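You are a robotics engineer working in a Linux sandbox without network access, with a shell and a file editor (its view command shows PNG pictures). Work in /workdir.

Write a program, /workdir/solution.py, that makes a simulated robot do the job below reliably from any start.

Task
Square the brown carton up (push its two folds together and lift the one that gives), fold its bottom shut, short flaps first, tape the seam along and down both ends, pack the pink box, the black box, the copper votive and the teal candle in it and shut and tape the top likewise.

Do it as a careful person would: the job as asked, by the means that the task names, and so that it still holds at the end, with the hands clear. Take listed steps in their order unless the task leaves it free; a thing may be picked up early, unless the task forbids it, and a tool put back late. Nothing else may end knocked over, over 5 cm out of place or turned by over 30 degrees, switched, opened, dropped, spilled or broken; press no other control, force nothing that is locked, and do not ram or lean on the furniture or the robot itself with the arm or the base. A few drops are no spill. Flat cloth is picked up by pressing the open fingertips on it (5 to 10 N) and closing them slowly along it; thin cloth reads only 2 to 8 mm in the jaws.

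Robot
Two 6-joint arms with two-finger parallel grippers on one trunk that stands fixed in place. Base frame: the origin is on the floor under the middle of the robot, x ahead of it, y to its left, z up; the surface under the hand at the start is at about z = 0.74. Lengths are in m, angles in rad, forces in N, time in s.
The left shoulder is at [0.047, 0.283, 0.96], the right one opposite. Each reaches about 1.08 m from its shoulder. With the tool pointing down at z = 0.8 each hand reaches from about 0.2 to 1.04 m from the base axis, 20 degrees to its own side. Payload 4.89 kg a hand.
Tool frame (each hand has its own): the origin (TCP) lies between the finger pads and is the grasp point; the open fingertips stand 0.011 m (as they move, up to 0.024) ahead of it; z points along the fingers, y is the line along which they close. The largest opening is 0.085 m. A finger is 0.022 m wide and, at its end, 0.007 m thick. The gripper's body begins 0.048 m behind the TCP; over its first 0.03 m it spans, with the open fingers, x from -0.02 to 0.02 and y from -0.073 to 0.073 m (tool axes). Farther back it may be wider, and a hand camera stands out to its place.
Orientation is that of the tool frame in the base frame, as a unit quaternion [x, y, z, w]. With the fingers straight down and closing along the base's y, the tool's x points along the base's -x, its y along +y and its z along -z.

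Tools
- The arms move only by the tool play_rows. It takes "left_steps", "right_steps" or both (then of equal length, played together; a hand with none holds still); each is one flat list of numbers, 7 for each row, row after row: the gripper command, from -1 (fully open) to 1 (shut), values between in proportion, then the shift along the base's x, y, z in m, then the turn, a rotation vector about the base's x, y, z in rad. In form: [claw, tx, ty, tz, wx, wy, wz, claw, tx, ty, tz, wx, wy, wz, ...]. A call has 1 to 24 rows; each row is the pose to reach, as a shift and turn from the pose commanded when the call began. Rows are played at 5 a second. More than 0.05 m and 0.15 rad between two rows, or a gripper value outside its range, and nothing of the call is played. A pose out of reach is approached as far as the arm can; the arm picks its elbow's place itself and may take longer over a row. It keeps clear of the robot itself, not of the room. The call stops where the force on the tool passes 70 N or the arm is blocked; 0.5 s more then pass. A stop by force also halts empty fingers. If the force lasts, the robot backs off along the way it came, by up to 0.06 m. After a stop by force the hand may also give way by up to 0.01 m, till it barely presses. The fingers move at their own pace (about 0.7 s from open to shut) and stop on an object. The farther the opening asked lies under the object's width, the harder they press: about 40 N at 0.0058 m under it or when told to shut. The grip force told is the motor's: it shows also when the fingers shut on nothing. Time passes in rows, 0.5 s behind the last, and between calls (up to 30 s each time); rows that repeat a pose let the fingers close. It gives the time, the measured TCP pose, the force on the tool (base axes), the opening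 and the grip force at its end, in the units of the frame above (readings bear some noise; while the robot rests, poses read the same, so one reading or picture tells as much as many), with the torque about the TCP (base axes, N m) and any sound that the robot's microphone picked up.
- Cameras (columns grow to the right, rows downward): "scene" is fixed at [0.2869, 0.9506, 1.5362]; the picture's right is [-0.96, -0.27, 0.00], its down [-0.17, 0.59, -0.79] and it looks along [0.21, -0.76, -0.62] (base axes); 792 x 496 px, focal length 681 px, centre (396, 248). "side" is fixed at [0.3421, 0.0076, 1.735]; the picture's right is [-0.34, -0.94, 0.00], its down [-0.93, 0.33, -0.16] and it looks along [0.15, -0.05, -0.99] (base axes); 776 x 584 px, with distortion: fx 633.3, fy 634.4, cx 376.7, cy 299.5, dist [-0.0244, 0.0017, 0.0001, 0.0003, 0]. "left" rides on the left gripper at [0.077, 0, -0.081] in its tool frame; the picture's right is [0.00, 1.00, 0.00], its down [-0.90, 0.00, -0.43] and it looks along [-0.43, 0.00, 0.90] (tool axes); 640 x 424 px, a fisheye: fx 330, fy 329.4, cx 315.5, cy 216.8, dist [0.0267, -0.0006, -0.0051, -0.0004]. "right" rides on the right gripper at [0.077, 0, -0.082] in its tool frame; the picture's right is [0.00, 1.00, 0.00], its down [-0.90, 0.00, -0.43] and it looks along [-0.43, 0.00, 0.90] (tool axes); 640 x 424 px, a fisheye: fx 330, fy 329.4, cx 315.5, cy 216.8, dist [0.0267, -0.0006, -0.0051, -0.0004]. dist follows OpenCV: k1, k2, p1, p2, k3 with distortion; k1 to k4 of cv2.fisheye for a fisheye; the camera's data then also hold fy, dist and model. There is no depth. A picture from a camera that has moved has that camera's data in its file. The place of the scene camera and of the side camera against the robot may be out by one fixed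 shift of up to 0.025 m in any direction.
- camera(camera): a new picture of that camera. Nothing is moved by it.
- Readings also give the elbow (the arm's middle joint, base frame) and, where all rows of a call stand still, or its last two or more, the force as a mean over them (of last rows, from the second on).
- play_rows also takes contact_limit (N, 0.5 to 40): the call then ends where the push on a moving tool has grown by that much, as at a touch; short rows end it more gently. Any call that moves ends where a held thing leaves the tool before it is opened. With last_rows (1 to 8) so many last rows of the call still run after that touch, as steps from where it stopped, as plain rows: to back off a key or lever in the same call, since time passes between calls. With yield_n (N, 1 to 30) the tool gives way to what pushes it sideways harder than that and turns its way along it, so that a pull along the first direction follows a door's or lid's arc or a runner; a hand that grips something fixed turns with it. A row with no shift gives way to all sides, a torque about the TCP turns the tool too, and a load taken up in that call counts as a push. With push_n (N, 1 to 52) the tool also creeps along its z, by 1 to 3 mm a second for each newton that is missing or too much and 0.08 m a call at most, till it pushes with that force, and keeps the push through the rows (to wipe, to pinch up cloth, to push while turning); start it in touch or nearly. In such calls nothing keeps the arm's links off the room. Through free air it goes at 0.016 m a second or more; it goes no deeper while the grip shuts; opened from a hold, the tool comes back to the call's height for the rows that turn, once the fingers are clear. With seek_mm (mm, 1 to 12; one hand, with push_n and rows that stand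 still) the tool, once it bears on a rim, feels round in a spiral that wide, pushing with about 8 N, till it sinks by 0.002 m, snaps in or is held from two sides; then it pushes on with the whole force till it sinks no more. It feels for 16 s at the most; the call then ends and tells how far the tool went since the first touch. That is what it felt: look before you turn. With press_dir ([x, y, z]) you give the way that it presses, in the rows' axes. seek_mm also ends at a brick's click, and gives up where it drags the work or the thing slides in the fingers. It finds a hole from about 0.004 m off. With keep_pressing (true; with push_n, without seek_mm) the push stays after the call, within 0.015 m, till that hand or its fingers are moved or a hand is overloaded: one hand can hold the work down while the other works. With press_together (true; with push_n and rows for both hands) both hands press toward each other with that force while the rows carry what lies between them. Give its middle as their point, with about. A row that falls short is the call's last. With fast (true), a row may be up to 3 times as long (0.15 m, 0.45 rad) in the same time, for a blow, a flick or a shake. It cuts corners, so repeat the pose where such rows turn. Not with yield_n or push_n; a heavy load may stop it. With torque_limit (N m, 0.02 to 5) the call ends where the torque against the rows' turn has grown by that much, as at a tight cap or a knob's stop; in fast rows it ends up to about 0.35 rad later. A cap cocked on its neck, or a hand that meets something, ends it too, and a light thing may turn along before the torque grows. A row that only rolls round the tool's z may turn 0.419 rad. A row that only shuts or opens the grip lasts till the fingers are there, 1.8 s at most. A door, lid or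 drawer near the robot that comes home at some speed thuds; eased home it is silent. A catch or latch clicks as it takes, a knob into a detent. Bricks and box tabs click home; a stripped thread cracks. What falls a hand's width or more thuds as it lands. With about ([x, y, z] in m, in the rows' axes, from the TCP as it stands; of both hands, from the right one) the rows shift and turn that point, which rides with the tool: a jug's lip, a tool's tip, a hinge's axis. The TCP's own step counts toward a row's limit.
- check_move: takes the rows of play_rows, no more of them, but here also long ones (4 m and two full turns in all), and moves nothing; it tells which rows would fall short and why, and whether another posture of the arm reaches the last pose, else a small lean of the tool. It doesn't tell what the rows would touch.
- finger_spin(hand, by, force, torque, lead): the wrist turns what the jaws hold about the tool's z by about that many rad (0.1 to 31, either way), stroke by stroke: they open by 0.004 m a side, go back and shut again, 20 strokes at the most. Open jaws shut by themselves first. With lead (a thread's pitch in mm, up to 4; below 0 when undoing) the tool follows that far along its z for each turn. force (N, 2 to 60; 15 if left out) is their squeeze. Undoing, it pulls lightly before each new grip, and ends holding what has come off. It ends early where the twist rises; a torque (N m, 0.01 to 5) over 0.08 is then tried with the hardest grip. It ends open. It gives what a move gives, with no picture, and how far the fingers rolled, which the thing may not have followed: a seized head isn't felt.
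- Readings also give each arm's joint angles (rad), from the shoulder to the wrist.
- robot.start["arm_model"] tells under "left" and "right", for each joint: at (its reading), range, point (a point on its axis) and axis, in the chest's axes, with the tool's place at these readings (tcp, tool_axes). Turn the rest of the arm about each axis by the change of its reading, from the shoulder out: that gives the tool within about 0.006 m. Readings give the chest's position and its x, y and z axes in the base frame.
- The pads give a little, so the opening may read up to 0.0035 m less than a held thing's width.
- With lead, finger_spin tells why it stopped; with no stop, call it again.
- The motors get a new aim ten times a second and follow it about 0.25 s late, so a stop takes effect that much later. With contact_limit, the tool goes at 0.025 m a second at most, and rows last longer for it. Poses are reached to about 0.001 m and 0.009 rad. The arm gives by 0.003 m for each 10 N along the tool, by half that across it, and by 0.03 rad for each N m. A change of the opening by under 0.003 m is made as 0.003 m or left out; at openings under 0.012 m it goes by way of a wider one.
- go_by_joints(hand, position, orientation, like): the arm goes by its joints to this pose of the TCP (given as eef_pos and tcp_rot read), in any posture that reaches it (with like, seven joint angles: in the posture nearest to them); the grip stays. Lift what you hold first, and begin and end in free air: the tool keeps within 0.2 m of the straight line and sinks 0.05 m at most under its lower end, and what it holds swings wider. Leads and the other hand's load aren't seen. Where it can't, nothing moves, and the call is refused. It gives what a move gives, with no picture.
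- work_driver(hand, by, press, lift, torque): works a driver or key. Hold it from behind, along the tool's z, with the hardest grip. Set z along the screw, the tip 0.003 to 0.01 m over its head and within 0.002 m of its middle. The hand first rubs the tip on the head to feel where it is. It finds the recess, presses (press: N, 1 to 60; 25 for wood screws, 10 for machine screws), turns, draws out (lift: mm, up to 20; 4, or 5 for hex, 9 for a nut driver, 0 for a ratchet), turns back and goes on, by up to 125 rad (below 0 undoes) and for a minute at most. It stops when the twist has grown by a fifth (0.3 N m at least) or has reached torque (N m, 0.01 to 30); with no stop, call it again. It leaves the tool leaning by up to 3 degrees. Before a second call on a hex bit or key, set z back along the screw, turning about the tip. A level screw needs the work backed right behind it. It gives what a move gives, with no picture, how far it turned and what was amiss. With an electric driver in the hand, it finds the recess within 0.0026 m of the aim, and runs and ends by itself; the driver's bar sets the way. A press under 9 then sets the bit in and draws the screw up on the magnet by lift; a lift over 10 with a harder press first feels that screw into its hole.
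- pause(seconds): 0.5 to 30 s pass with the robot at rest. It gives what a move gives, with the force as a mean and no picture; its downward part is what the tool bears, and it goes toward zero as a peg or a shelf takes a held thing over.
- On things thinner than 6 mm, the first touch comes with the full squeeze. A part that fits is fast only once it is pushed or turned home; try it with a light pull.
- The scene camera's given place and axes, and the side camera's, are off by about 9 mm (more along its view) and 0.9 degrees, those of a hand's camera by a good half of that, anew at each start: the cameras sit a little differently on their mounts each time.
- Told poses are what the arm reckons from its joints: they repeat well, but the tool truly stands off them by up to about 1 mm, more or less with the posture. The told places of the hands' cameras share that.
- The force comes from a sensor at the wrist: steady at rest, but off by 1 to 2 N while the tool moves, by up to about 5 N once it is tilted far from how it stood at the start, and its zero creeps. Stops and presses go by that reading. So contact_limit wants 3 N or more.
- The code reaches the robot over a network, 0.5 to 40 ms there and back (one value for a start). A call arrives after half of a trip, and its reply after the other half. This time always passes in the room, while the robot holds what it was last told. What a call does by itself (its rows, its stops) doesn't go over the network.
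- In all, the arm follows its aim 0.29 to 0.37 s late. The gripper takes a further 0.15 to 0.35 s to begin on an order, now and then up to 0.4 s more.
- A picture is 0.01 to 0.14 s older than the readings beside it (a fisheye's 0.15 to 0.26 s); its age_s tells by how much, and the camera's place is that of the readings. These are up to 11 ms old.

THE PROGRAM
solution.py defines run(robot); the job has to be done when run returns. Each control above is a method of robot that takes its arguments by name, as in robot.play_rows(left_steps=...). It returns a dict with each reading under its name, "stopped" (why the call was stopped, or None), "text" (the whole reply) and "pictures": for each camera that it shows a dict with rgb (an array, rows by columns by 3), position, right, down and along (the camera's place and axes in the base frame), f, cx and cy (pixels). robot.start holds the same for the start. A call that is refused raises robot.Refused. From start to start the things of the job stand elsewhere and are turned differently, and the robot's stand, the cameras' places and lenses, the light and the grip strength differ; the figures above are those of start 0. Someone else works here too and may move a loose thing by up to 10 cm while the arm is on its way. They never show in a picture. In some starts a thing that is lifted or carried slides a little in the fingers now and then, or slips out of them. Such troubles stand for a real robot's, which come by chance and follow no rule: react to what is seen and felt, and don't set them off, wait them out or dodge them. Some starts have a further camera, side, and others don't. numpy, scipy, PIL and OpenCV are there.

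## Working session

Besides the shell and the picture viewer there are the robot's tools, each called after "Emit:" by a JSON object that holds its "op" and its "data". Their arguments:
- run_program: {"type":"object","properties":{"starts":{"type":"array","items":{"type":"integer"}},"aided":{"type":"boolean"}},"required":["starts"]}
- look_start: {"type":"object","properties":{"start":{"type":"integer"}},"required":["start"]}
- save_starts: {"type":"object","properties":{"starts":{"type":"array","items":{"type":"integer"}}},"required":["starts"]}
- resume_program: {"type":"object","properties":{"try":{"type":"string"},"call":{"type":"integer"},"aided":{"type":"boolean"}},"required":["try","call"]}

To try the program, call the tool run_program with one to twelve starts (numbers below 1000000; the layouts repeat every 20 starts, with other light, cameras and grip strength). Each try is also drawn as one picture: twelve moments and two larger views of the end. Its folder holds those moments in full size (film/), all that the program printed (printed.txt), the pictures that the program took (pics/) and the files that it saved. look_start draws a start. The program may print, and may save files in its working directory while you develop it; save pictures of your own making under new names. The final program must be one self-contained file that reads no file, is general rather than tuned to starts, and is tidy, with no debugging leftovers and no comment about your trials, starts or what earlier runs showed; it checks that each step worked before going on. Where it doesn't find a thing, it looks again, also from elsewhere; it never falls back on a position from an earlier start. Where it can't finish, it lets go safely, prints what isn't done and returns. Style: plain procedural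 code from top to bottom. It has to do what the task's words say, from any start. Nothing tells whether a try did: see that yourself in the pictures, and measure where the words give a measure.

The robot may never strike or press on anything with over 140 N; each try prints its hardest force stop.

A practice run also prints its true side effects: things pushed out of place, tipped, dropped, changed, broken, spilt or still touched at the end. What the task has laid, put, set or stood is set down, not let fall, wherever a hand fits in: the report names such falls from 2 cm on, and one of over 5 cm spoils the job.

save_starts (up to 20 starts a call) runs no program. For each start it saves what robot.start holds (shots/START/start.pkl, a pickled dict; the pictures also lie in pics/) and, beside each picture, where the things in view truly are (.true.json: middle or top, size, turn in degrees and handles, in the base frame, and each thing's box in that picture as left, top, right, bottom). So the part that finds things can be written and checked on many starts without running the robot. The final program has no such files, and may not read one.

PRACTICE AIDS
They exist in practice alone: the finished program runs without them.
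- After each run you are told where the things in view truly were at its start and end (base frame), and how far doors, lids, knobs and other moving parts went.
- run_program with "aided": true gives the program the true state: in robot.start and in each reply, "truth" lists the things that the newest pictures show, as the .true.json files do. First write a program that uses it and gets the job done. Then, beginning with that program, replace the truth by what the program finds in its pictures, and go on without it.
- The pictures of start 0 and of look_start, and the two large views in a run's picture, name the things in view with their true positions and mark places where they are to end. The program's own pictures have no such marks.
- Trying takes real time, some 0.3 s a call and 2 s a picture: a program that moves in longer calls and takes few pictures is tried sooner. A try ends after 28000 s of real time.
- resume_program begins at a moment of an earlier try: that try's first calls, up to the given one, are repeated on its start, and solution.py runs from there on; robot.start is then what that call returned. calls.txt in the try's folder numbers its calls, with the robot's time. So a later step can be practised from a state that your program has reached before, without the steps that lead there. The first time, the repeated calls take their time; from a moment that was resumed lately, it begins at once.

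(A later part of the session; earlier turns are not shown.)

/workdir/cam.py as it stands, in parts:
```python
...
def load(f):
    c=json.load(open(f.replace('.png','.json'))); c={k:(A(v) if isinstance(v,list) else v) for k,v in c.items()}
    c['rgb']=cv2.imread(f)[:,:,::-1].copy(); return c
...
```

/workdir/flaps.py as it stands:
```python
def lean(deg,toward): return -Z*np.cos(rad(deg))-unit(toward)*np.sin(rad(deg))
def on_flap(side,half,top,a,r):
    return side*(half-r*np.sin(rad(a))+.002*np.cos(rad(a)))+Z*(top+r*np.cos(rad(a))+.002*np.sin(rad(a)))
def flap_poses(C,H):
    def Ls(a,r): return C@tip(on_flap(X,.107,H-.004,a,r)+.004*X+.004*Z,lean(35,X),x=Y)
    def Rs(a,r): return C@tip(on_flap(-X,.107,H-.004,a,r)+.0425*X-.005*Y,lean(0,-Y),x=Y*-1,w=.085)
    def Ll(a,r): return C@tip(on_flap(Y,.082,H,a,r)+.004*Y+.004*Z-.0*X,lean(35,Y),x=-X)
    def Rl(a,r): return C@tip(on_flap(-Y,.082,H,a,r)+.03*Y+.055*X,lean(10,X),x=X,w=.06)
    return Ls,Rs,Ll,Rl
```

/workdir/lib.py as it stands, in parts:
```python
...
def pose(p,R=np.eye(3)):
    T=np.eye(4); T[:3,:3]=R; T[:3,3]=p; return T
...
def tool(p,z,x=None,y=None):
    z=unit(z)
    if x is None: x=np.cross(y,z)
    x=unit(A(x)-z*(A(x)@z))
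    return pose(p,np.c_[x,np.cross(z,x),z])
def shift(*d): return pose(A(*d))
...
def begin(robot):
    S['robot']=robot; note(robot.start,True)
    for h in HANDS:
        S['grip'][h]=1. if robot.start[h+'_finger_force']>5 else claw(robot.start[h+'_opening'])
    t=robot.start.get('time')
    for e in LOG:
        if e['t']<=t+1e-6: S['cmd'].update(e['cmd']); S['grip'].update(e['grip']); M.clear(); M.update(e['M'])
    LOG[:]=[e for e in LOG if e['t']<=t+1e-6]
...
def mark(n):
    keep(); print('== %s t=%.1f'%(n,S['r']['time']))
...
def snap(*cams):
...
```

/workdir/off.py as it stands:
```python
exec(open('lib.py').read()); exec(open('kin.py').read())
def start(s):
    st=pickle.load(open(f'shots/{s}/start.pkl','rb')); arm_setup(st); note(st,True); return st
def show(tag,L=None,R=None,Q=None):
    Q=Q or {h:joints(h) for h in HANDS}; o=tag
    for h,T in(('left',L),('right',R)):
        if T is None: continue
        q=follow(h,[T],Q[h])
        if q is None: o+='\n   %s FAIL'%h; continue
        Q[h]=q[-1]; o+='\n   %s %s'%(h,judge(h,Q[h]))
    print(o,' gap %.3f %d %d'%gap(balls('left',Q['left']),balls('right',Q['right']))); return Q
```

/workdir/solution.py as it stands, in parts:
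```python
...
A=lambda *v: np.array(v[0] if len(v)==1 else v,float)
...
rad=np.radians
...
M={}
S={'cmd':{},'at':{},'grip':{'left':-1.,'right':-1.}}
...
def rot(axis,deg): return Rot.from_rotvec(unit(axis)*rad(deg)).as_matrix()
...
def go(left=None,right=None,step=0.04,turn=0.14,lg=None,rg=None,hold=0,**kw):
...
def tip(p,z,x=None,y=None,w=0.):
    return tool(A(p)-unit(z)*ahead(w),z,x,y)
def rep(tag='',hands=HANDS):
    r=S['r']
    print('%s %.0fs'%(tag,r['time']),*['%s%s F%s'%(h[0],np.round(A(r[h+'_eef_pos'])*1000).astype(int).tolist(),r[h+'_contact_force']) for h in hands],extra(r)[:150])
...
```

Emit:
{"op": "resume_program", "data": {"try": "012_start0", "call": 61, "aided": true}}

```text
start 0: the program ran to its end; ended at 88 s after 11 calls; force stops 0; side effects: none; picture: runs/013_start0/film.png
truly, at the start (base frame, m): brown carton middle [0.545, 0.16, 0.742], turned -90.0 degrees; pink box middle [0.465, -0.274, 0.763], turned 117.0 degrees; brown carton inside top [0.5, 0.16, 0.823], turned -90.0 degrees; black box middle [0.645, -0.255, 0.757], turned 0.0 degrees; copper votive middle [0.512, -0.15, 0.771], turned 135.0 degrees; teal candle middle [0.559, -0.283, 0.773], turned 24.0 degrees; brown carton left top flap middle [0.632, 0.185, 0.748], turned to 0.0 degrees (shut 90.0, open 0.0); brown carton front top flap middle [0.636, 0.16, 0.742], turned to 0.0 degrees (shut 90.0, open 0.0); brown carton left wall middle [0.545, 0.185, 0.748], turned to 2.0 degrees (shut 90.0, open 0.0); red tape gun middle [0.549, 0.374, 0.769], turned 10.0 degrees; carton leaflet middle [0.884, 0.08, 0.873], turned -90.0 degrees; brown carton left bottom flap middle [0.458, 0.185, 0.748], turned to 0.0 degrees (shut 90.0, open 0.0); brown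 carton back top flap middle [0.636, 0.0, 0.751], turned to 0.0 degrees (shut 90.0, open 0.0); brown carton front bottom flap middle [0.454, 0.16, 0.742], turned to 0.0 degrees (shut 90.0, open 0.0); brown carton back wall middle [0.545, 0.0, 0.751], turned to 178.0 degrees (shut 90.0, open 0.0); brown carton right top flap middle [0.632, -0.025, 0.745], turned to -0.0 degrees (shut 90.0, open 0.0)
truly, at the end (base frame, m): brown carton middle [0.481, 0.166, 0.871], turned -146.0 degrees; pink box middle [0.465, -0.274, 0.763], turned 117.0 degrees; brown carton inside top [0.526, 0.098, 0.916], turned -146.0 degrees; black box middle [0.645, -0.255, 0.757], turned 0.0 degrees; copper votive middle [0.512, -0.15, 0.771], turned 135.0 degrees; teal candle middle [0.559, -0.283, 0.773], turned 24.0 degrees; brown carton front bottom flap middle [0.481, 0.166, 0.963], turned to 1.3 degrees (shut 90.0, open 0.0); brown carton back bottom flap middle [0.566, 0.028, 0.963], turned to 1.3 degrees (shut 90.0, open 0.0); brown carton right bottom flap middle [0.456, 0.051, 0.95], turned to 39.4 degrees (shut 90.0, open 0.0); brown carton left bottom flap middle [0.59, 0.142, 0.949], turned to 40.0 degrees (shut 90.0, open 0.0); brown carton back wall middle [0.566, 0.027, 0.871], turned to 92.1 degrees (shut 90.0, open 0.0); brown carton right wall middle [0.435, 0.038, 0.871], turned to 87.9 degrees (shut 90.0, open 0.0); brown carton left wall middle [0.613, 0.156, 0.871], turned to 87.9 degrees (shut 90.0, open 0.0); brown carton front top flap middle [0.481, 0.166, 0.78], turned to -0.2 degrees (shut 90.0, open 0.0); brown carton back top flap middle [0.566, 0.028, 0.78], turned to 1.1 degrees (shut 90.0, open 0.0); brown carton right top flap middle [0.434, 0.038, 0.784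], turned to -0.0 degrees (shut 90.0, open 0.0)
truly, parts that move: brown carton left top flap turns from 90 (shut) to 0 (open) degrees: 0 at the start, 0 to 0 on the way, 0 at the end; brown carton front top flap turns from 90 (shut) to 0 (open) degrees: 0 at the start, -0.4 to 0 on the way, -0.2 at the end; brown carton left wall turns from 90 (shut) to 0 (open) degrees: 2 at the start, 2 to 89.9 on the way, 87.9 at the end; brown carton left bottom flap turns from 90 (shut) to 0 (open) degrees: 0 at the start, -0.2 to 80.4 on the way, 40 at the end; brown carton back top flap turns from 90 (shut) to 0 (open) degrees: 0 at the start, 0 to 1.2 on the way, 1.1 at the end; brown carton front bottom flap turns from 90 (shut) to 0 (open) degrees: 0 at the start, 0 to 3.3 on the way, 1.3 at the end; brown carton back wall turns from 90 (shut) to 0 (open) degrees: 178 at the start, 90.1 to 178 on the way, 92.1 at the end; brown carton right top flap turns from 90 (shut) to 0 (open) degrees: -0 at the start, -0 to -0 on the way, -0 at the end
[-0.50452762  0.86339555  0.        ] [-0.45725731  0.78250211 -0.42261826] [-0.50452762  0.86339555  0.        ] [ 0.45725731 -0.78250211 -0.42261826]
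0 82s l[455, 186, 1012] F[0.7, 0.3, 0.9] r[581, -24, 1013] F[0.1, 0.3, 0.0] 
   truth [0.477, 0.152, 0.871] -149.0 90 bbf=0 btf=0 bw=90 fbf=0 ftf=0 lbf=40 ltf=0 lw=89 rbf=39 rtf=0 rw=89
== ready t=82.1
a8 84s l[468, 165, 1012] F[-8.2, 16.3, 2.2] r[569, -5, 1013] F[9.6, -15.0, -0.6] 
   truth [0.477, 0.15, 0.871] -150.0 90 bbf=3 btf=0 bw=90 fbf=3 ftf=0 lbf=40 ltf=0 lw=89 rbf=39 rtf=0 rw=89
  short right [ 0.009 -0.013  0.002] [-0.03 -0.02 -0.01] 
a16 86s l[469, 163, 1012] F[-23.8, 37.2, 8.1] r[570, -5, 1014] F[22.3, -36.5, 0.7] 
   truth [0.478, 0.15, 0.871] -150.0 90 bbf=3 btf=1 bw=90 fbf=3 ftf=0 lbf=40 ltf=0 lw=89 rbf=39 rtf=0 rw=89
free 88s l[460, 179, 1100] F[0.6, 0.7, 0.6] r[576, -18, 1101] F[0.3, 0.5, -0.9] 
   truth [0.481, 0.166, 0.871] -146.0 90 bbf=1 btf=1 bw=92 fbf=1 ftf=0 lbf=40 ltf=0 lw=87 rbf=39 rtf=0 rw=87
```

```bash
cd /workdir && cat > e1.py <<'E'
def run(robot):
    begin(robot)
    C=pose([.5185,.081,.74],rot(Z,30.3)); H=.182
    def Ll(a,r): return C@tip(on_flap(Y,.082,H,a,r)+.005*Y+.004*Z-.045*X,lean(45,Y),x=Y)
    def Rl(a,r): return C@tip(on_flap(-Y,.082,H,a,r)+.03*Y*np.cos(rad(a))+.033*Y*np.sin(rad(a))+.06*X+.004*Z,lean(20,X),x=-X,w=.06)
    def Rs(h): return C@tip([0,-.017,H+h],lean(10,-Y),x=Y,w=.085)
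    o=lambda d: shift(C[:3,:3]@A(0,d,0))
    up=lambda d: shift(0,0,d)
    go(up(.06)@S['cmd']['left'],up(.06)@S['cmd']['right'])
    go(up(.09)@o(.06)@Ll(0,.07)); go(o(.02)@Ll(0,.07),Rs(.1),rg=.085); go(right=Rs(.06)); snap('scene','side')
    go(right=Rs(-.002),step=.02,hold=2); rep('Rs'); snap('scene'); mark('held')
    for a0,a1,r0,r1 in((0,15,.07,.07),(15,35,.07,.07),(35,60,.07,.06),(60,90,.06,.045)):
        r=go([Ll(a,r) for a,r in zip(np.linspace(a0,a1,4),np.linspace(r0,r1,4))],hold=3); rep('a%d'%a1); snap('scene')
        if r['stopped'] or np.linalg.norm(r['left_contact_force'])>30: return
    go(up(-.003)@S['cmd']['left'],hold=2); rep('press'); snap('side'); mark('left')
    go(right=Rs(.11)); snap('scene'); rep('out')
    go(right=up(.06)@o(-.02)@Rl(0,.07),rg=.06); go(right=o(-.02)@Rl(0,.07)); snap('scene'); rep('R')
    for a0,a1,r0,r1 in((0,15,.07,.07),(15,35,.07,.07),(35,60,.07,.06),(60,90,.06,.05)):
        r=go(right=[Rl(a,r) for a,r in zip(np.linspace(a0,a1,4),np.linspace(r0,r1,4))],hold=3); rep('a%d'%a1); snap('scene')
        if r['stopped'] or np.linalg.norm(r['right_contact_force'])>30: return
    go(right=up(-.004)@S['cmd']['right'],hold=2); rep('press');
    go(up(.1)@o(.05)@S['cmd']['left'],hold=2); rep('end'); snap('scene','side','right'); mark('end')
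E
./mk flaps.py e1.py 12 94.3
```

```text
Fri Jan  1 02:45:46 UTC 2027
resume 012_start0 call ['68', '93.8', 's', 'play_rows']
```

Emit:
{"op": "resume_program", "data": {"try": "012_start0", "call": 68, "aided": true}}

```text
start 0: the program ran to its end; ended at 129 s after 36 calls; force stops 0; side effects: carton back bottom is still touched; carton front bottom is still touched; picture: runs/014_start0/film.png
truly, at the start (base frame, m): brown carton middle [0.545, 0.16, 0.742], turned -90.0 degrees; pink box middle [0.465, -0.274, 0.763], turned 117.0 degrees; brown carton inside top [0.5, 0.16, 0.823], turned -90.0 degrees; black box middle [0.645, -0.255, 0.757], turned 0.0 degrees; copper votive middle [0.512, -0.15, 0.771], turned 135.0 degrees; teal candle middle [0.559, -0.283, 0.773], turned 24.0 degrees; brown carton left top flap middle [0.632, 0.185, 0.748], turned to 0.0 degrees (shut 90.0, open 0.0); brown carton front top flap middle [0.636, 0.16, 0.742], turned to 0.0 degrees (shut 90.0, open 0.0); brown carton left wall middle [0.545, 0.185, 0.748], turned to 2.0 degrees (shut 90.0, open 0.0); red tape gun middle [0.549, 0.374, 0.769], turned 10.0 degrees; carton leaflet middle [0.884, 0.08, 0.873], turned -90.0 degrees; brown carton left bottom flap middle [0.458, 0.185, 0.748], turned to 0.0 degrees (shut 90.0, open 0.0); brown carton back top flap middle [0.636, 0.0, 0.751], turned to 0.0 degrees (shut 90.0, open 0.0); brown carton front bottom flap middle [0.454, 0.16, 0.742], turned to 0.0 degrees (shut 90.0, open 0.0); brown carton back wall middle [0.545, 0.0, 0.751], turned to 178.0 degrees (shut 90.0, open 0.0); brown carton right top flap middle [0.632, -0.025, 0.745], turned to -0.0 degrees (shut 90.0, open 0.0)
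truly, at the end (base frame, m): brown carton middle [0.473, 0.156, 0.871], turned -146.0 degrees; pink box middle [0.465, -0.274, 0.763], turned 117.0 degrees; brown carton inside top [0.519, 0.088, 0.916], turned -146.0 degrees; black box middle [0.645, -0.255, 0.757], turned 0.0 degrees; copper votive middle [0.512, -0.15, 0.771], turned 135.0 degrees; teal candle middle [0.559, -0.283, 0.773], turned 24.0 degrees; brown carton left bottom flap middle [0.57, 0.124, 0.918], turned to 90.0 degrees (shut 90.0, open 0.0); brown carton back bottom flap middle [0.536, 0.05, 0.928], turned to 81.3 degrees (shut 90.0, open 0.0); brown carton front bottom flap middle [0.496, 0.122, 0.922], turned to 90.2 degrees (shut 90.0, open 0.0); brown carton left wall middle [0.605, 0.145, 0.871], turned to 87.6 degrees (shut 90.0, open 0.0); brown carton back wall middle [0.559, 0.016, 0.871], turned to 92.4 degrees (shut 90.0, open 0.0); brown carton right bottom flap middle [0.462, 0.048, 0.918], turned to 90.0 degrees (shut 90.0, open 0.0); brown carton left top flap middle [0.605, 0.145, 0.784], turned to -0.0 degrees (shut 90.0, open 0.0); brown carton right wall middle [0.427, 0.026, 0.872], turned to 87.6 degrees (shut 90.0, open 0.0); brown carton front top flap middle [0.474, 0.155, 0.78], turned to 1.9 degrees (shut 90.0, open 0.0); brown carton right top flap middle [0.427, 0.027, 0.784], turned to -0.0 degrees (shut 90.0, open 0.0)
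truly, parts that move: brown carton left top flap turns from 90 (shut) to 0 (open) degrees: 0 at the start, 0 to 0 on the way, -0 at the end; brown carton front top flap turns from 90 (shut) to 0 (open) degrees: 0 at the start, -0.4 to 3.8 on the way, 1.9 at the end; brown carton left wall turns from 90 (shut) to 0 (open) degrees: 2 at the start, 2 to 89.3 on the way, 87.6 at the end; brown carton left bottom flap turns from 90 (shut) to 0 (open) degrees: 0 at the start, 0 to 109.7 on the way, 90 at the end; brown carton back top flap turns from 90 (shut) to 0 (open) degrees: 0 at the start, 0 to 0.9 on the way, 0.6 at the end; brown carton front bottom flap turns from 90 (shut) to 0 (open) degrees: 0 at the start, 0 to 90.4 on the way, 90.2 at the end; brown carton back wall turns from 90 (shut) to 0 (open) degrees: 178 at the start, 90.7 to 178 on the way, 92.4 at the end; brown carton right top flap turns from 90 (shut) to 0 (open) degrees: -0 at the start, -0 to -0 on the way, -0 at the end
 F[0.9, 1.2, 1.0] r[528, 64, 932] F[0.3, 0.1, 4.6] 
   truth [0.477, 0.152, 0.871] -149.0 90 bbf=0 bw=90 fbf=0 ftf=0 lbf=91 ltf=0 lw=89 rbf=90 rtf=0 rw=89
== held t=101.3
a15 103s l[433, 134, 1011] F[0.5, 4.5, 4.0] r[529, 64, 931] F[1.1, -1.3, 4.6] 
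   truth [0.477, 0.15, 0.871] -149.0 90 bbf=0 bw=90 fbf=12 ftf=0 lbf=91 ltf=0 lw=89 rbf=90 rtf=0 rw=89
a35 106s l[445, 115, 1002] F[-0.1, 4.1, 4.9] r[529, 64, 931] F[1.4, -1.1, 4.3] 
   truth [0.478, 0.148, 0.871] -149.0 90 bbf=0 bw=90 fbf=28 ftf=0 lbf=91 ltf=0 lw=89 rbf=91 rtf=0 rw=89
a60 108s l[452, 104, 978] F[0.1, 2.6, 9.0] r[529, 64, 931] F[1.4, -0.5, 4.2] 
   truth [0.478, 0.148, 0.871] -149.0 90 bbf=0 bw=90 fbf=49 ftf=0 lbf=91 ltf=0 lw=89 rbf=91 rtf=0 rw=89
a90 110s l[449, 108, 948] F[3.1, -2.1, 9.5] r[528, 65, 931] F[-0.8, 2.2, 3.8] 
   truth [0.476, 0.153, 0.871] -149.0 90 bbf=0 bw=90 fbf=90 ftf=3 lbf=91 ltf=0 lw=89 rbf=91 rtf=0 rw=89
press 111s l[449, 108, 948] F[1.3, -1.1, 18.5] r[528, 65, 931] F[0.1, 2.1, 3.6] 
   truth [0.476, 0.153, 0.871] -149.0 90 bbf=0 bw=90 fbf=90 ftf=3 lbf=91 ltf=0 lw=89 rbf=91 rtf=0 rw=89
== left t=111.1
   truth [0.475, 0.153, 0.871] -149.0 90 bbf=0 bw=90 fbf=90 ftf=3 lbf=90 ltf=0 lw=89 rbf=90 rtf=0 rw=89
out 112s l[449, 108, 948] F[0.2, -0.6, 18.7] r[528, 65, 1042] F[0.1, 0.3, -0.5] 
   truth [0.475, 0.153, 0.871] -149.0 90 bbf=0 bw=90 fbf=90 ftf=3 lbf=90 ltf=0 lw=89 rbf=90 rtf=0 rw=89
R 117s l[449, 108, 948] F[0.2, 0.1, 19.2] r[613, 51, 1014] F[-0.6, 1.2, -1.2] 
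a15 119s l[449, 110, 948] F[-1.4, 4.9, 18.9] r[591, 89, 1012] F[2.6, -2.4, -1.9] 
   truth [0.474, 0.155, 0.871] -148.0 90 bbf=13 bw=91 fbf=90 ftf=3 lbf=90 ltf=0 lw=88 rbf=90 rtf=0 rw=88
a35 121s l[449, 110, 948] F[-0.3, 6.6, 18.6] r[577, 114, 1002] F[3.2, -2.5, -0.2] 
   truth [0.472, 0.157, 0.871] -146.0 90 bbf=33 bw=92 fbf=90 ftf=2 lbf=90 ltf=0 lw=87 rbf=90 rtf=0 rw=87
a60 123s l[450, 109, 948] F[2.3, 2.9, 19.0] r[569, 126, 978] F[-1.3, 0.8, 4.5] 
   truth [0.473, 0.156, 0.871] -146.0 90 bbf=59 bw=92 fbf=90 ftf=1 lbf=90 ltf=0 lw=87 rbf=90 rtf=0 rw=87
a90 125s l[450, 109, 948] F[3.7, 2.0, 18.4] r[575, 115, 947] F[-3.2, -0.1, 3.6] 
   truth [0.473, 0.155, 0.871] -146.0 90 bbf=79 bw=92 fbf=90 ftf=1 lbf=90 ltf=0 lw=87 rbf=90 rtf=0 rw=87
press 127s l[450, 109, 948] F[3.5, 2.4, 18.5] r[575, 116, 946] F[-3.7, -1.4, 8.3] 
end 129s l[423, 151, 1041] F[1.1, 0.8, 0.5] r[575, 116, 946] F[-2.8, 0.2, 7.6] 
   truth [0.473, 0.156, 0.871] -146.0 90 bbf=81 bw=92 fbf=90 ftf=1 lbf=90 ltf=0 lw=87 rbf=90 rtf=0 rw=87
== end t=129.0
```

```bash
cd /workdir && ls runs/014_start0/pics | grep png | tail -4; cat mont.py; python3 mont.py v/a.png 2 800 $(ls runs/014_start0/pics/*.png | tail -3) $(ls runs/014_start0/pics/*side.png | tail -2 | head -1)
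```

```text
119_scene.png
122_scene.png
123_side.png
124_right.png
import sys, cv2, numpy as np
def mont(files,out,cols,w=None):
    ims=[cv2.imread(f) for f in files]
    if w is None: w=ims[0].shape[1]
    h=int(round(w*ims[0].shape[0]/ims[0].shape[1]))
    ims=[cv2.resize(i,(w,h),interpolation=cv2.INTER_AREA) for i in ims]
    while len(ims)%cols: ims.append(np.zeros_like(ims[0]))
    cv2.imwrite(out,np.vstack([np.hstack(ims[i:i+cols]) for i in range(0,len(ims),cols)]))
if __name__=='__main__':
    mont(sys.argv[4:],sys.argv[1],int(sys.argv[2]),int(sys.argv[3]))
```

View /workdir/v/a.png

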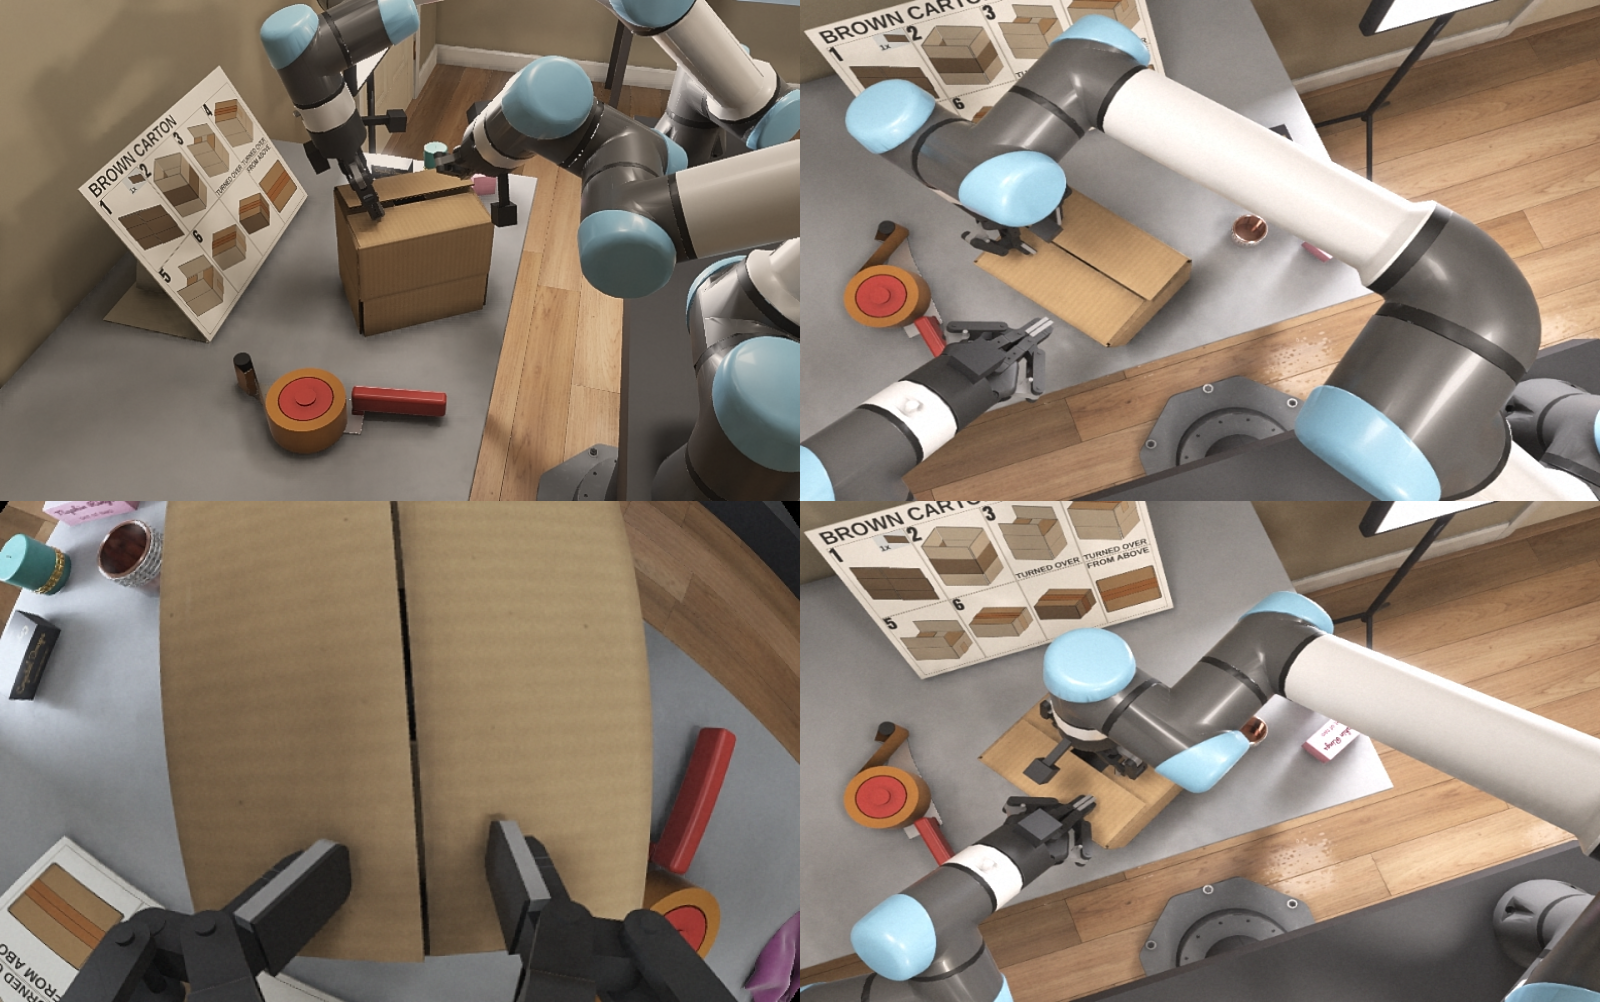

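```bash
cd /workdir && cat > lay.py <<'E'
import json,glob,numpy as np
def lay(s):
    T={}
    for f in sorted(glob.glob(f'shots/{s}/pics/*.true.json')+glob.glob(f'shots/{s}/*.true.json')):
        j=json.load(open(f)); j=j['things'] if isinstance(j,dict) else j
        T.update({t['name']:t for t in j})
    return T
if __name__=='__main__':
  for s in range(20):
    T=lay(s); o='%2d'%s
    for n,k in(('brown carton','C'),('red tape gun','G'),('carton leaflet','Lf'),('pink box','P'),('black box','B'),('copper votive','V'),('teal candle','T')):
        t=next((v for m,v in T.items() if m==n or (k=='G' and 'gun' in m)),None)
        if t:
            c=np.array(t['centre']); y=t['yaw']
            if k=='C': y=(y+90+180)%360-180; c=c-.08*np.array([-np.sin(np.radians(y)),np.cos(np.radians(y)),0])
            if k=='Lf': y=(y+90+180)%360-180
            o+=' %s(%.2f,%.2f%s)'%(k,c[0],c[1],',%d'%y if k in('C','G','Lf') else '')
        else: o+=' %s?'%k
    print(o,[m for m in T if not m.startswith('brown') and m not in('red tape gun','carton leaflet','pink box','black box','copper votive','teal candle')])
E
python3 lay.py; ls v | tr '\n' ' '
```

```text
 0 C(0.55,0.08,0) G(0.55,0.37,10) Lf(0.88,0.08,0) P(0.47,-0.27) B(0.65,-0.26) V(0.51,-0.15) T(0.56,-0.28) []
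 1 C(0.60,0.17,-10) G(0.61,0.48,10) Lf(0.90,0.22,-2) P(0.55,-0.09) B(0.68,-0.14) V(0.75,-0.01) T(0.43,-0.13) ['video lamp switch']
 2 C(0.51,0.16,14) G(0.47,0.45,3) Lf(0.82,0.02,2) P(0.40,-0.12) B(0.61,-0.04) V(0.31,-0.08) T(0.31,-0.25) []
 3 C(0.76,0.09,-16) G? Lf? P(0.73,-0.27) B(0.56,-0.13) V(0.56,0.08) T(0.47,0.05) ['video lamp switch']
 4 C(0.38,0.07,27) G(0.44,0.42,11) Lf(0.74,0.01,-1) P(0.25,-0.20) B(0.57,-0.19) V(0.43,-0.25) T(0.35,-0.24) ['video lamp switch']
 5 C(0.49,0.18,0) G(0.50,0.47,10) Lf? P(0.61,-0.09) B(0.47,-0.05) V(0.50,-0.14) T(0.41,-0.19) ['video lamp switch']
 6 C(0.49,0.07,8) G(0.46,0.50,-2) Lf(0.76,0.27,-5) P(0.30,-0.07) B(0.71,-0.16) V(0.47,-0.17) T(0.39,-0.17) ['video lamp']
 7 C(0.53,0.09,8) G(0.53,0.44,17) Lf(0.84,0.17,-9) P(0.69,-0.16) B(0.52,-0.20) V(0.38,-0.11) T(0.54,-0.12) ['video lamp switch']
 8 C(0.45,0.13,0) G(0.45,0.42,10) Lf? P(0.53,-0.11) B(0.52,-0.21) V(0.29,-0.19) T(0.64,-0.17) ['video lamp switch']
 9 C(0.70,0.03,-41) G(0.87,0.25,-45) Lf(0.74,-0.26,-49) P(0.45,-0.23) B(0.36,-0.17) V(0.42,-0.07) T(0.38,0.08) []
10 C(0.45,0.23,-4) G(0.44,0.55,13) Lf(0.76,0.26,7) P(0.52,-0.01) B(0.65,-0.02) V(0.47,-0.11) T(0.39,-0.04) ['video lamp switch']
11 C(0.37,0.24,10) G(0.46,0.55,12) Lf(0.79,0.20,9) P(0.54,0.00) B(0.46,-0.08) V(0.71,-0.12) T(0.34,-0.12) []
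12 C(0.50,0.18,24) G(0.61,0.55,8) Lf? P(0.63,-0.01) B(0.76,0.01) V(0.46,-0.09) T(0.61,-0.11) []
13 C(0.42,0.13,-8) G(0.52,0.42,-1) Lf(0.81,0.15,-5) P(0.36,-0.14) B(0.46,-0.17) V(0.28,-0.10) T(0.65,-0.05) ['video lamp switch']
14 C(0.62,0.06,-45) G(0.83,0.27,-35) Lf(0.86,-0.18,-45) P(0.57,-0.21) B(0.49,-0.14) V(0.32,-0.07) T(0.36,0.04) []
15 C(0.40,0.15,-1) G(0.52,0.46,17) Lf(0.79,0.09,10) P(0.58,-0.09) B(0.69,-0.20) V(0.32,-0.10) T(0.37,-0.25) []
16 C(0.33,0.07,2) G(0.41,0.38,9) Lf(0.71,0.17,7) P(0.38,-0.14) B(0.62,-0.20) V(0.27,-0.18) T(0.41,-0.25) ['video lamp switch']
17 C(0.57,0.10,1) G(0.55,0.40,5) Lf(0.85,-0.01,-2) P(0.57,-0.15) B(0.55,-0.25) V(0.40,-0.10) T(0.37,-0.26) ['video lamp switch']
18 C(0.47,0.08,21) G(0.55,0.40,-13) Lf(0.83,0.03,8) P(0.47,-0.17) B(0.59,-0.23) V(0.34,-0.19) T(0.39,-0.28) ['video lamp switch']
19 C(0.43,0.12,-14) G(0.43,0.43,1) Lf(0.74,0.15,8) P(0.32,-0.22) B(0.38,-0.11) V(0.47,-0.11) T(0.55,-0.14) []
a.png b.png scene.png side.png 
```

```bash
cd /workdir && cat > gun.py <<'E'
ROLLER=A(.1415,-.0505,0)
def grip_on_gun(beta,side,x=-.05): return tool([x,-.018,0],[np.sin(rad(beta)),0,-np.cos(rad(beta))],x=side*X)
def gun_at(C,p,psi):
    c,s=np.cos(rad(psi)),np.sin(rad(psi)); R=np.c_[[s,0,-c],[-c,0,-s],[0,1,0]]
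    return C@pose(A(p)-R@ROLLER,R)
E
cat > t1.py <<'E'
exec(open('off.py').read()); exec(open('gun.py').read()); exec(open('flaps.py').read())
start(0)
C=pose([.519,.088,.74],rot(Z,34)); G0=pose([.549,.374,.769],rot(Z,10))
for beta in (0,20,35):
  for side in (-1,1):
    g=grip_on_gun(beta,side); print('beta',beta,'side',side)
    Q=show('pick',G0@g,C@tip([.06,0,.184],lean(20,X),x=-X,w=.06))
    Q=show('lift',shift(0,0,.3)@G0@g,None,Q)
    for p,psi in(((-.125,0,.13),10),((-.05,0,.196),10),((.16,0,.196),55),((.12,0,.13),-60)):
        Q=show(str((p,psi)),gun_at(C,p,psi)@g,None,Q)
E
python3 t1.py | tr -s ' ' | paste -sd' ' | sed 's/beta/\nbeta/g; s/ ((/\n ((/g'
```

```text
beta 0 side -1 pick  left q[-8, 20, 132, 152, 90, 2] lim31 low0.072 self0.072  right q[36, 52, 41, 73, 89, 2] lim39 low0.241 self0.072 gap 0.118 4 6 lift  left q[-8, -8, 108, 100, 90, 2] lim55 low0.372 self0.072 gap 0.118 6 5
 ((-0.125, 0, 0.13), 10)  left q[28, 27, 144, 260, 62, 170] lim4 low0.138 self0.023 gap 0.110 7 0
 ((-0.05, 0, 0.196), 10)  left q[14, 14, 141, 245, 48, 170] lim4 low0.204 self0.020 gap 0.081 6 4
 ((0.16, 0, 0.196), 55)  left q[1, 36, 135, 260, 35, 125] lim12 low0.104 self0.013 gap 0.020 6 7
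 ((0.12, 0, 0.13), -60)  left q[-16, 51, 98, 239, 18, 240] lim-65 low0.079 self0.018 gap 0.086 6 5 
beta 0 side 1 pick  left q[-8, 20, 132, 152, 90, -178] lim-3 low0.072 self0.072  right q[36, 52, 41, 73, 89, 2] lim39 low0.241 self0.072 gap 0.118 4 6 lift  left q[-8, -8, 108, 100, 90, -178] lim-3 low0.372 self0.072 gap 0.118 6 5
 ((-0.125, 0, 0.13), 10)  left q[28, 27, 144, 260, 62, -10] lim12 low0.138 self0.023 gap 0.136 6 7
 ((-0.05, 0, 0.196), 10)  left q[14, 14, 141, 245, 48, -10] lim23 low0.204 self0.020 gap 0.081 6 4
 ((0.16, 0, 0.196), 55)  left q[1, 36, 135, 260, 35, -55] lim12 low0.104 self0.013 gap 0.020 6 7
 ((0.12, 0, 0.13), -60)  left q[-16, 51, 98, 239, 18, 60] lim34 low0.079 self0.018 gap 0.086 7 6 
beta 20 side -1 pick  left q[-8, 24, 144, 189, 91, 2] lim19 low0.067 self0.069  right q[36, 52, 41, 73, 89, 2] lim39 low0.241 self0.072 gap 0.146 5 6 lift  left q[-8, -17, 123, 125, 91, 2] lim41 low0.367 self0.072 gap 0.129 6 5
 ((-0.125, 0, 0.13), 10)  left q[32, 6, 144, 220, 71, 162] lim12 low0.228 self0.041 gap 0.077 7 0
 ((-0.05, 0, 0.196), 10)  left q[18, -5, 140, 201, 58, 157] lim18 low0.296 self0.050 gap 0.071 6 4
 ((0.16, 0, 0.196), 55)  left q[11, 24, 141, 242, 63, 117] lim22 low0.155 self0.026 gap 0.024 6 7
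 ((0.12, 0, 0.13), -60)  left q[-17, 32, 103, 133, 10, 149] lim26 low0.204 self0.050 gap 0.098 6 5 
beta 20 side 1 pick  left q[-8, 24, 144, 189, 91, -178] lim-2 low0.068 self0.069  right q[36, 52, 41, 73, 89, 2] lim39 low0.241 self0.072 gap 0.146 5 6 lift  left q[-8, -17, 123, 125, 91, -178] lim-2 low0.368 self0.072 gap 0.129 6 5
 ((-0.125, 0, 0.13), 10)  left q[32, 6, 144, 220, 71, -18] lim19 low0.228 self0.041 gap 0.117 6 0
 ((-0.05, 0, 0.196), 10)  left q[18, -5, 140, 201, 58, -23] lim24 low0.296 self0.050 gap 0.071 6 4
 ((0.16, 0, 0.196), 55)  left q[11, 24, 141, 242, 63, -63] lim22 low0.155 self0.026 gap 0.024 6 7
 ((0.12, 0, 0.13), -60)  left q[-17, 32, 103, 133, 10, -31] lim60 low0.204 self0.050 gap 0.098 6 5 
beta 35 side -1 pick  left q[-7, 37, 150, 222, 92, 2] lim14 low0.037 self0.049  right q[36, 52, 41, 73, 89, 2] lim39 low0.241 self0.072 gap 0.176 5 6 lift  left q[-7, -21, 133, 147, 92, 2] lim30 low0.337 self0.072 gap 0.138 6 5
 ((-0.125, 0, 0.13), 10)  left q[36, -4, 139, 190, 79, 160] lim14 low0.298 self0.064 gap 0.059 7 0
 ((-0.05, 0, 0.196), 10)  left q[23, -12, 133, 173, 69, 153] lim22 low0.367 self0.065 gap 0.063 6 4
 ((0.16, 0, 0.196), 55)  left q[22, 17, 140, 228, 86, 118] lim24 low0.191 self0.043 gap 0.026 6 7
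 ((0.12, 0, 0.13), -60)  left q[-16, 34, 85, 82, 21, 116] lim59 low0.212 self0.051 gap 0.104 6 5 
beta 35 side 1 pick  left q[-7, 37, 150, 222, 92, -178] lim-2 low0.060 self0.049  right q[36, 52, 41, 73, 89, 2] lim39 low0.241 self0.072 gap 0.167 7 6 lift  left q[-7, -21, 133, 147, 92, -178] lim-2 low0.360 self0.072 gap 0.138 6 5
 ((-0.125, 0, 0.13), 10)  left q[36, -4, 139, 190, 79, -20] lim25 low0.278 self0.064 gap 0.096 5 0
 ((-0.05, 0, 0.196), 10)  left q[23, -12, 133, 173, 69, -27] lim31 low0.344 self0.065 gap 0.063 6 4
 ((0.16, 0, 0.196), 55)  left q[22, 17, 140, 228, 86, -62] lim24 low0.191 self0.043 gap 0.026 6 7
 ((0.12, 0, 0.13), -60)  left q[-16, 34, 85, 82, 21, -64] lim78 low0.212 self0.051 gap 0.104 6 5
```

```bash
cd /workdir && cat > e1.py <<'E'
def run(robot):
    begin(robot)
    C=pose([.516,.086,.74],rot(Z,33)); H=.182
    G0=pose([.549,.374,.769],rot(Z,10)); g=grip_on_gun(25,-1,-.052)
    up=lambda d: shift(0,0,d)
    go(up(.2)@G0@g,lg=.06); go(G0@g@shift(0,0,-.06)); snap('left'); go(G0@g,step=.02,hold=1); rep('at'); 
    go(lg=0,hold=3); rep('shut'); print(S['r']['left_opening'],S['r']['left_finger_force']); M['holding']=1
    go(up(.05)@G0@g,step=.02,hold=3); rep('lift'); print(S['r']['left_ft_torque']); t=snap('scene'); print(t['red tape gun'])
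    go(up(.3)@G0@g); 
    go(gun_at(C,[-.15,0,.2],10)@g,hold=3); rep('ready'); print(S['r']['left_ft_torque']); t=snap('scene','right','left','side'); print(t['red tape gun'],list(t))
    print(gun_at(C,[-.15,0,.2],10)[:3,3])
    mark('ready')
E
./mk flaps.py gun.py e1.py 14
```

```text
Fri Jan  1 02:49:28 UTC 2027
resume 014_start0 call ['101', '129.0', 's', 'play_rows']
```

Emit:
{"op": "resume_program", "data": {"try": "014_start0", "call": 101, "aided": true}}

```text
start 0: the program ran to its end; ended at 146 s after 13 calls; force stops 0; side effects: carton back bottom is still touched; carton front bottom is still touched; tape gun is still touched; picture: runs/015_start0/film.png
truly, at the start (base frame, m): brown carton middle [0.545, 0.16, 0.742], turned -90.0 degrees; pink box middle [0.465, -0.274, 0.763], turned 117.0 degrees; brown carton inside top [0.5, 0.16, 0.823], turned -90.0 degrees; black box middle [0.645, -0.255, 0.757], turned 0.0 degrees; copper votive middle [0.512, -0.15, 0.771], turned 135.0 degrees; teal candle middle [0.559, -0.283, 0.773], turned 24.0 degrees; brown carton left top flap middle [0.632, 0.185, 0.748], turned to 0.0 degrees (shut 90.0, open 0.0); brown carton front top flap middle [0.636, 0.16, 0.742], turned to 0.0 degrees (shut 90.0, open 0.0); brown carton left wall middle [0.545, 0.185, 0.748], turned to 2.0 degrees (shut 90.0, open 0.0); red tape gun middle [0.549, 0.374, 0.769], turned 10.0 degrees; carton leaflet middle [0.884, 0.08, 0.873], turned -90.0 degrees; brown carton left bottom flap middle [0.458, 0.185, 0.748], turned to 0.0 degrees (shut 90.0, open 0.0); brown carton back top flap middle [0.636, 0.0, 0.751], turned to 0.0 degrees (shut 90.0, open 0.0); brown carton front bottom flap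 middle [0.454, 0.16, 0.742], turned to 0.0 degrees (shut 90.0, open 0.0); brown carton back wall middle [0.545, 0.0, 0.751], turned to 178.0 degrees (shut 90.0, open 0.0); brown carton right top flap middle [0.632, -0.025, 0.745], turned to -0.0 degrees (shut 90.0, open 0.0)
truly, at the end (base frame, m): brown carton middle [0.474, 0.155, 0.871], turned -146.0 degrees; pink box middle [0.465, -0.274, 0.763], turned 117.0 degrees; brown carton inside top [0.52, 0.087, 0.916], turned -146.0 degrees; black box middle [0.645, -0.255, 0.757], turned 0.0 degrees; copper votive middle [0.512, -0.15, 0.771], turned 135.0 degrees; teal candle middle [0.559, -0.283, 0.773], turned 24.0 degrees; brown carton left bottom flap middle [0.571, 0.123, 0.918], turned to 89.8 degrees (shut 90.0, open 0.0); brown carton back bottom flap middle [0.537, 0.049, 0.928], turned to 82.3 degrees (shut 90.0, open 0.0); red tape gun middle [0.328, -0.036, 1.067], turned 22.0 degrees; brown carton front bottom flap middle [0.497, 0.121, 0.922], turned to 90.1 degrees (shut 90.0, open 0.0); brown carton left wall middle [0.606, 0.145, 0.871], turned to 87.6 degrees (shut 90.0, open 0.0); brown carton back wall middle [0.56, 0.015, 0.871], turned to 92.4 degrees (shut 90.0, open 0.0); brown carton right bottom flap middle [0.463, 0.047, 0.918], turned to 89.8 degrees (shut 90.0, open 0.0); brown carton left top flap middle [0.606, 0.145, 0.784], turned to -0.0 degrees (shut 90.0, open 0.0); brown carton right wall middle [0.428, 0.025, 0.871], turned to 87.6 degrees (shut 90.0, open 0.0); brown carton front top flap middle [0.474, 0.154, 0.78], turned to 1.2 degrees (shut 90.0, open 0.0)
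truly, parts that move: brown carton left top flap turns from 90 (shut) to 0 (open) degrees: 0 at the start, 0 to 0 on the way, -0 at the end; brown carton front top flap turns from 90 (shut) to 0 (open) degrees: 0 at the start, -0.4 to 3.8 on the way, 1.2 at the end; brown carton left wall turns from 90 (shut) to 0 (open) degrees: 2 at the start, 2 to 89.3 on the way, 87.6 at the end; brown carton left bottom flap turns from 90 (shut) to 0 (open) degrees: 0 at the start, 0 to 91.3 on the way, 89.8 at the end; brown carton back top flap turns from 90 (shut) to 0 (open) degrees: 0 at the start, -0.5 to 3.2 on the way, 1.6 at the end; brown carton front bottom flap turns from 90 (shut) to 0 (open) degrees: 0 at the start, 0 to 90.4 on the way, 90.1 at the end; brown carton back wall turns from 90 (shut) to 0 (open) degrees: 178 at the start, 90.7 to 178 on the way, 92.4 at the end; brown carton right top flap turns from 90 (shut) to 0 (open) degrees: -0 at the start, -0 to -0 on the way, -0 at the end
   truth [0.473, 0.156, 0.872] -146.0 90 bbf=81 bw=92 fbf=90 ftf=1 lbf=89 ltf=0 lw=87 rbf=89 rw=87
at 135s l[500, 346, 768] F[-0.8, 0.7, 2.0] r[575, 116, 946] F[-2.9, 0.3, 7.9] 
shut 137s l[500, 346, 768] F[-0.7, 0.9, 1.5] r[575, 116, 946] F[-2.5, 0.3, 8.0] 
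0.0221 39.6
lift 139s l[499, 347, 818] F[-0.5, -0.1, -3.2] r[575, 116, 946] F[-2.8, 0.2, 8.3] 
[-0.14, 0.3, 0.06]
   truth [0.473, 0.156, 0.871] -146.0 90 bbf=81 btf=1 bw=92 fbf=90 lbf=89 ltf=0 lw=87 rbf=89 rw=87
{'name': 'red tape gun', 'centre': [0.552, 0.374, 0.811], 'size': [0.307, 0.125, 0.058], 'yaw': 10.0, 'tilt': 13, 'foot_top_z': [0.749, 0.873], 'handles': [[0.465, 0.341, 0.831]]}
ready 145s l[333, -32, 1124] F[2.2, 1.6, -2.4] r[575, 116, 946] F[-1.8, 0.7, 7.6] 
[0.18, 0.22, -0.12]
   truth [0.474, 0.155, 0.871] -146.0 90 bbf=82 btf=1 bw=92 fbf=90 ftf=1 lbf=89 ltf=0 lw=87 rbf=89 rw=87
{'name': 'red tape gun', 'centre': [0.328, -0.036, 1.067], 'size': [0.307, 0.125, 0.058], 'yaw': 22.0, 'tilt': 92, 'foot_top_z': [0.904, 1.231], 'handles': [[0.326, -0.034, 1.162]]} ['brown carton', 'pink box', 'inside', 'black box', 'copper votive', 'teal candle', 'left bottom flap', 'back bottom flap', 'red tape gun', 'front bottom flap', 'left wall', 'back wall', 'right bottom flap', 'left top flap', 'right wall', 'back top flap', 'front top flap']
[ 0.32788283 -0.03616472  1.07058106]
== ready t=145.3
```

```bash
cd /workdir && ls runs/015_start0/pics | grep png | tail -6; python3 mont.py v/a.png 2 800 $(ls runs/015_start0/pics/*.png | tail -6)
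```

```text
130_left.png
135_scene.png
138_scene.png
139_right.png
140_left.png
141_side.png
```

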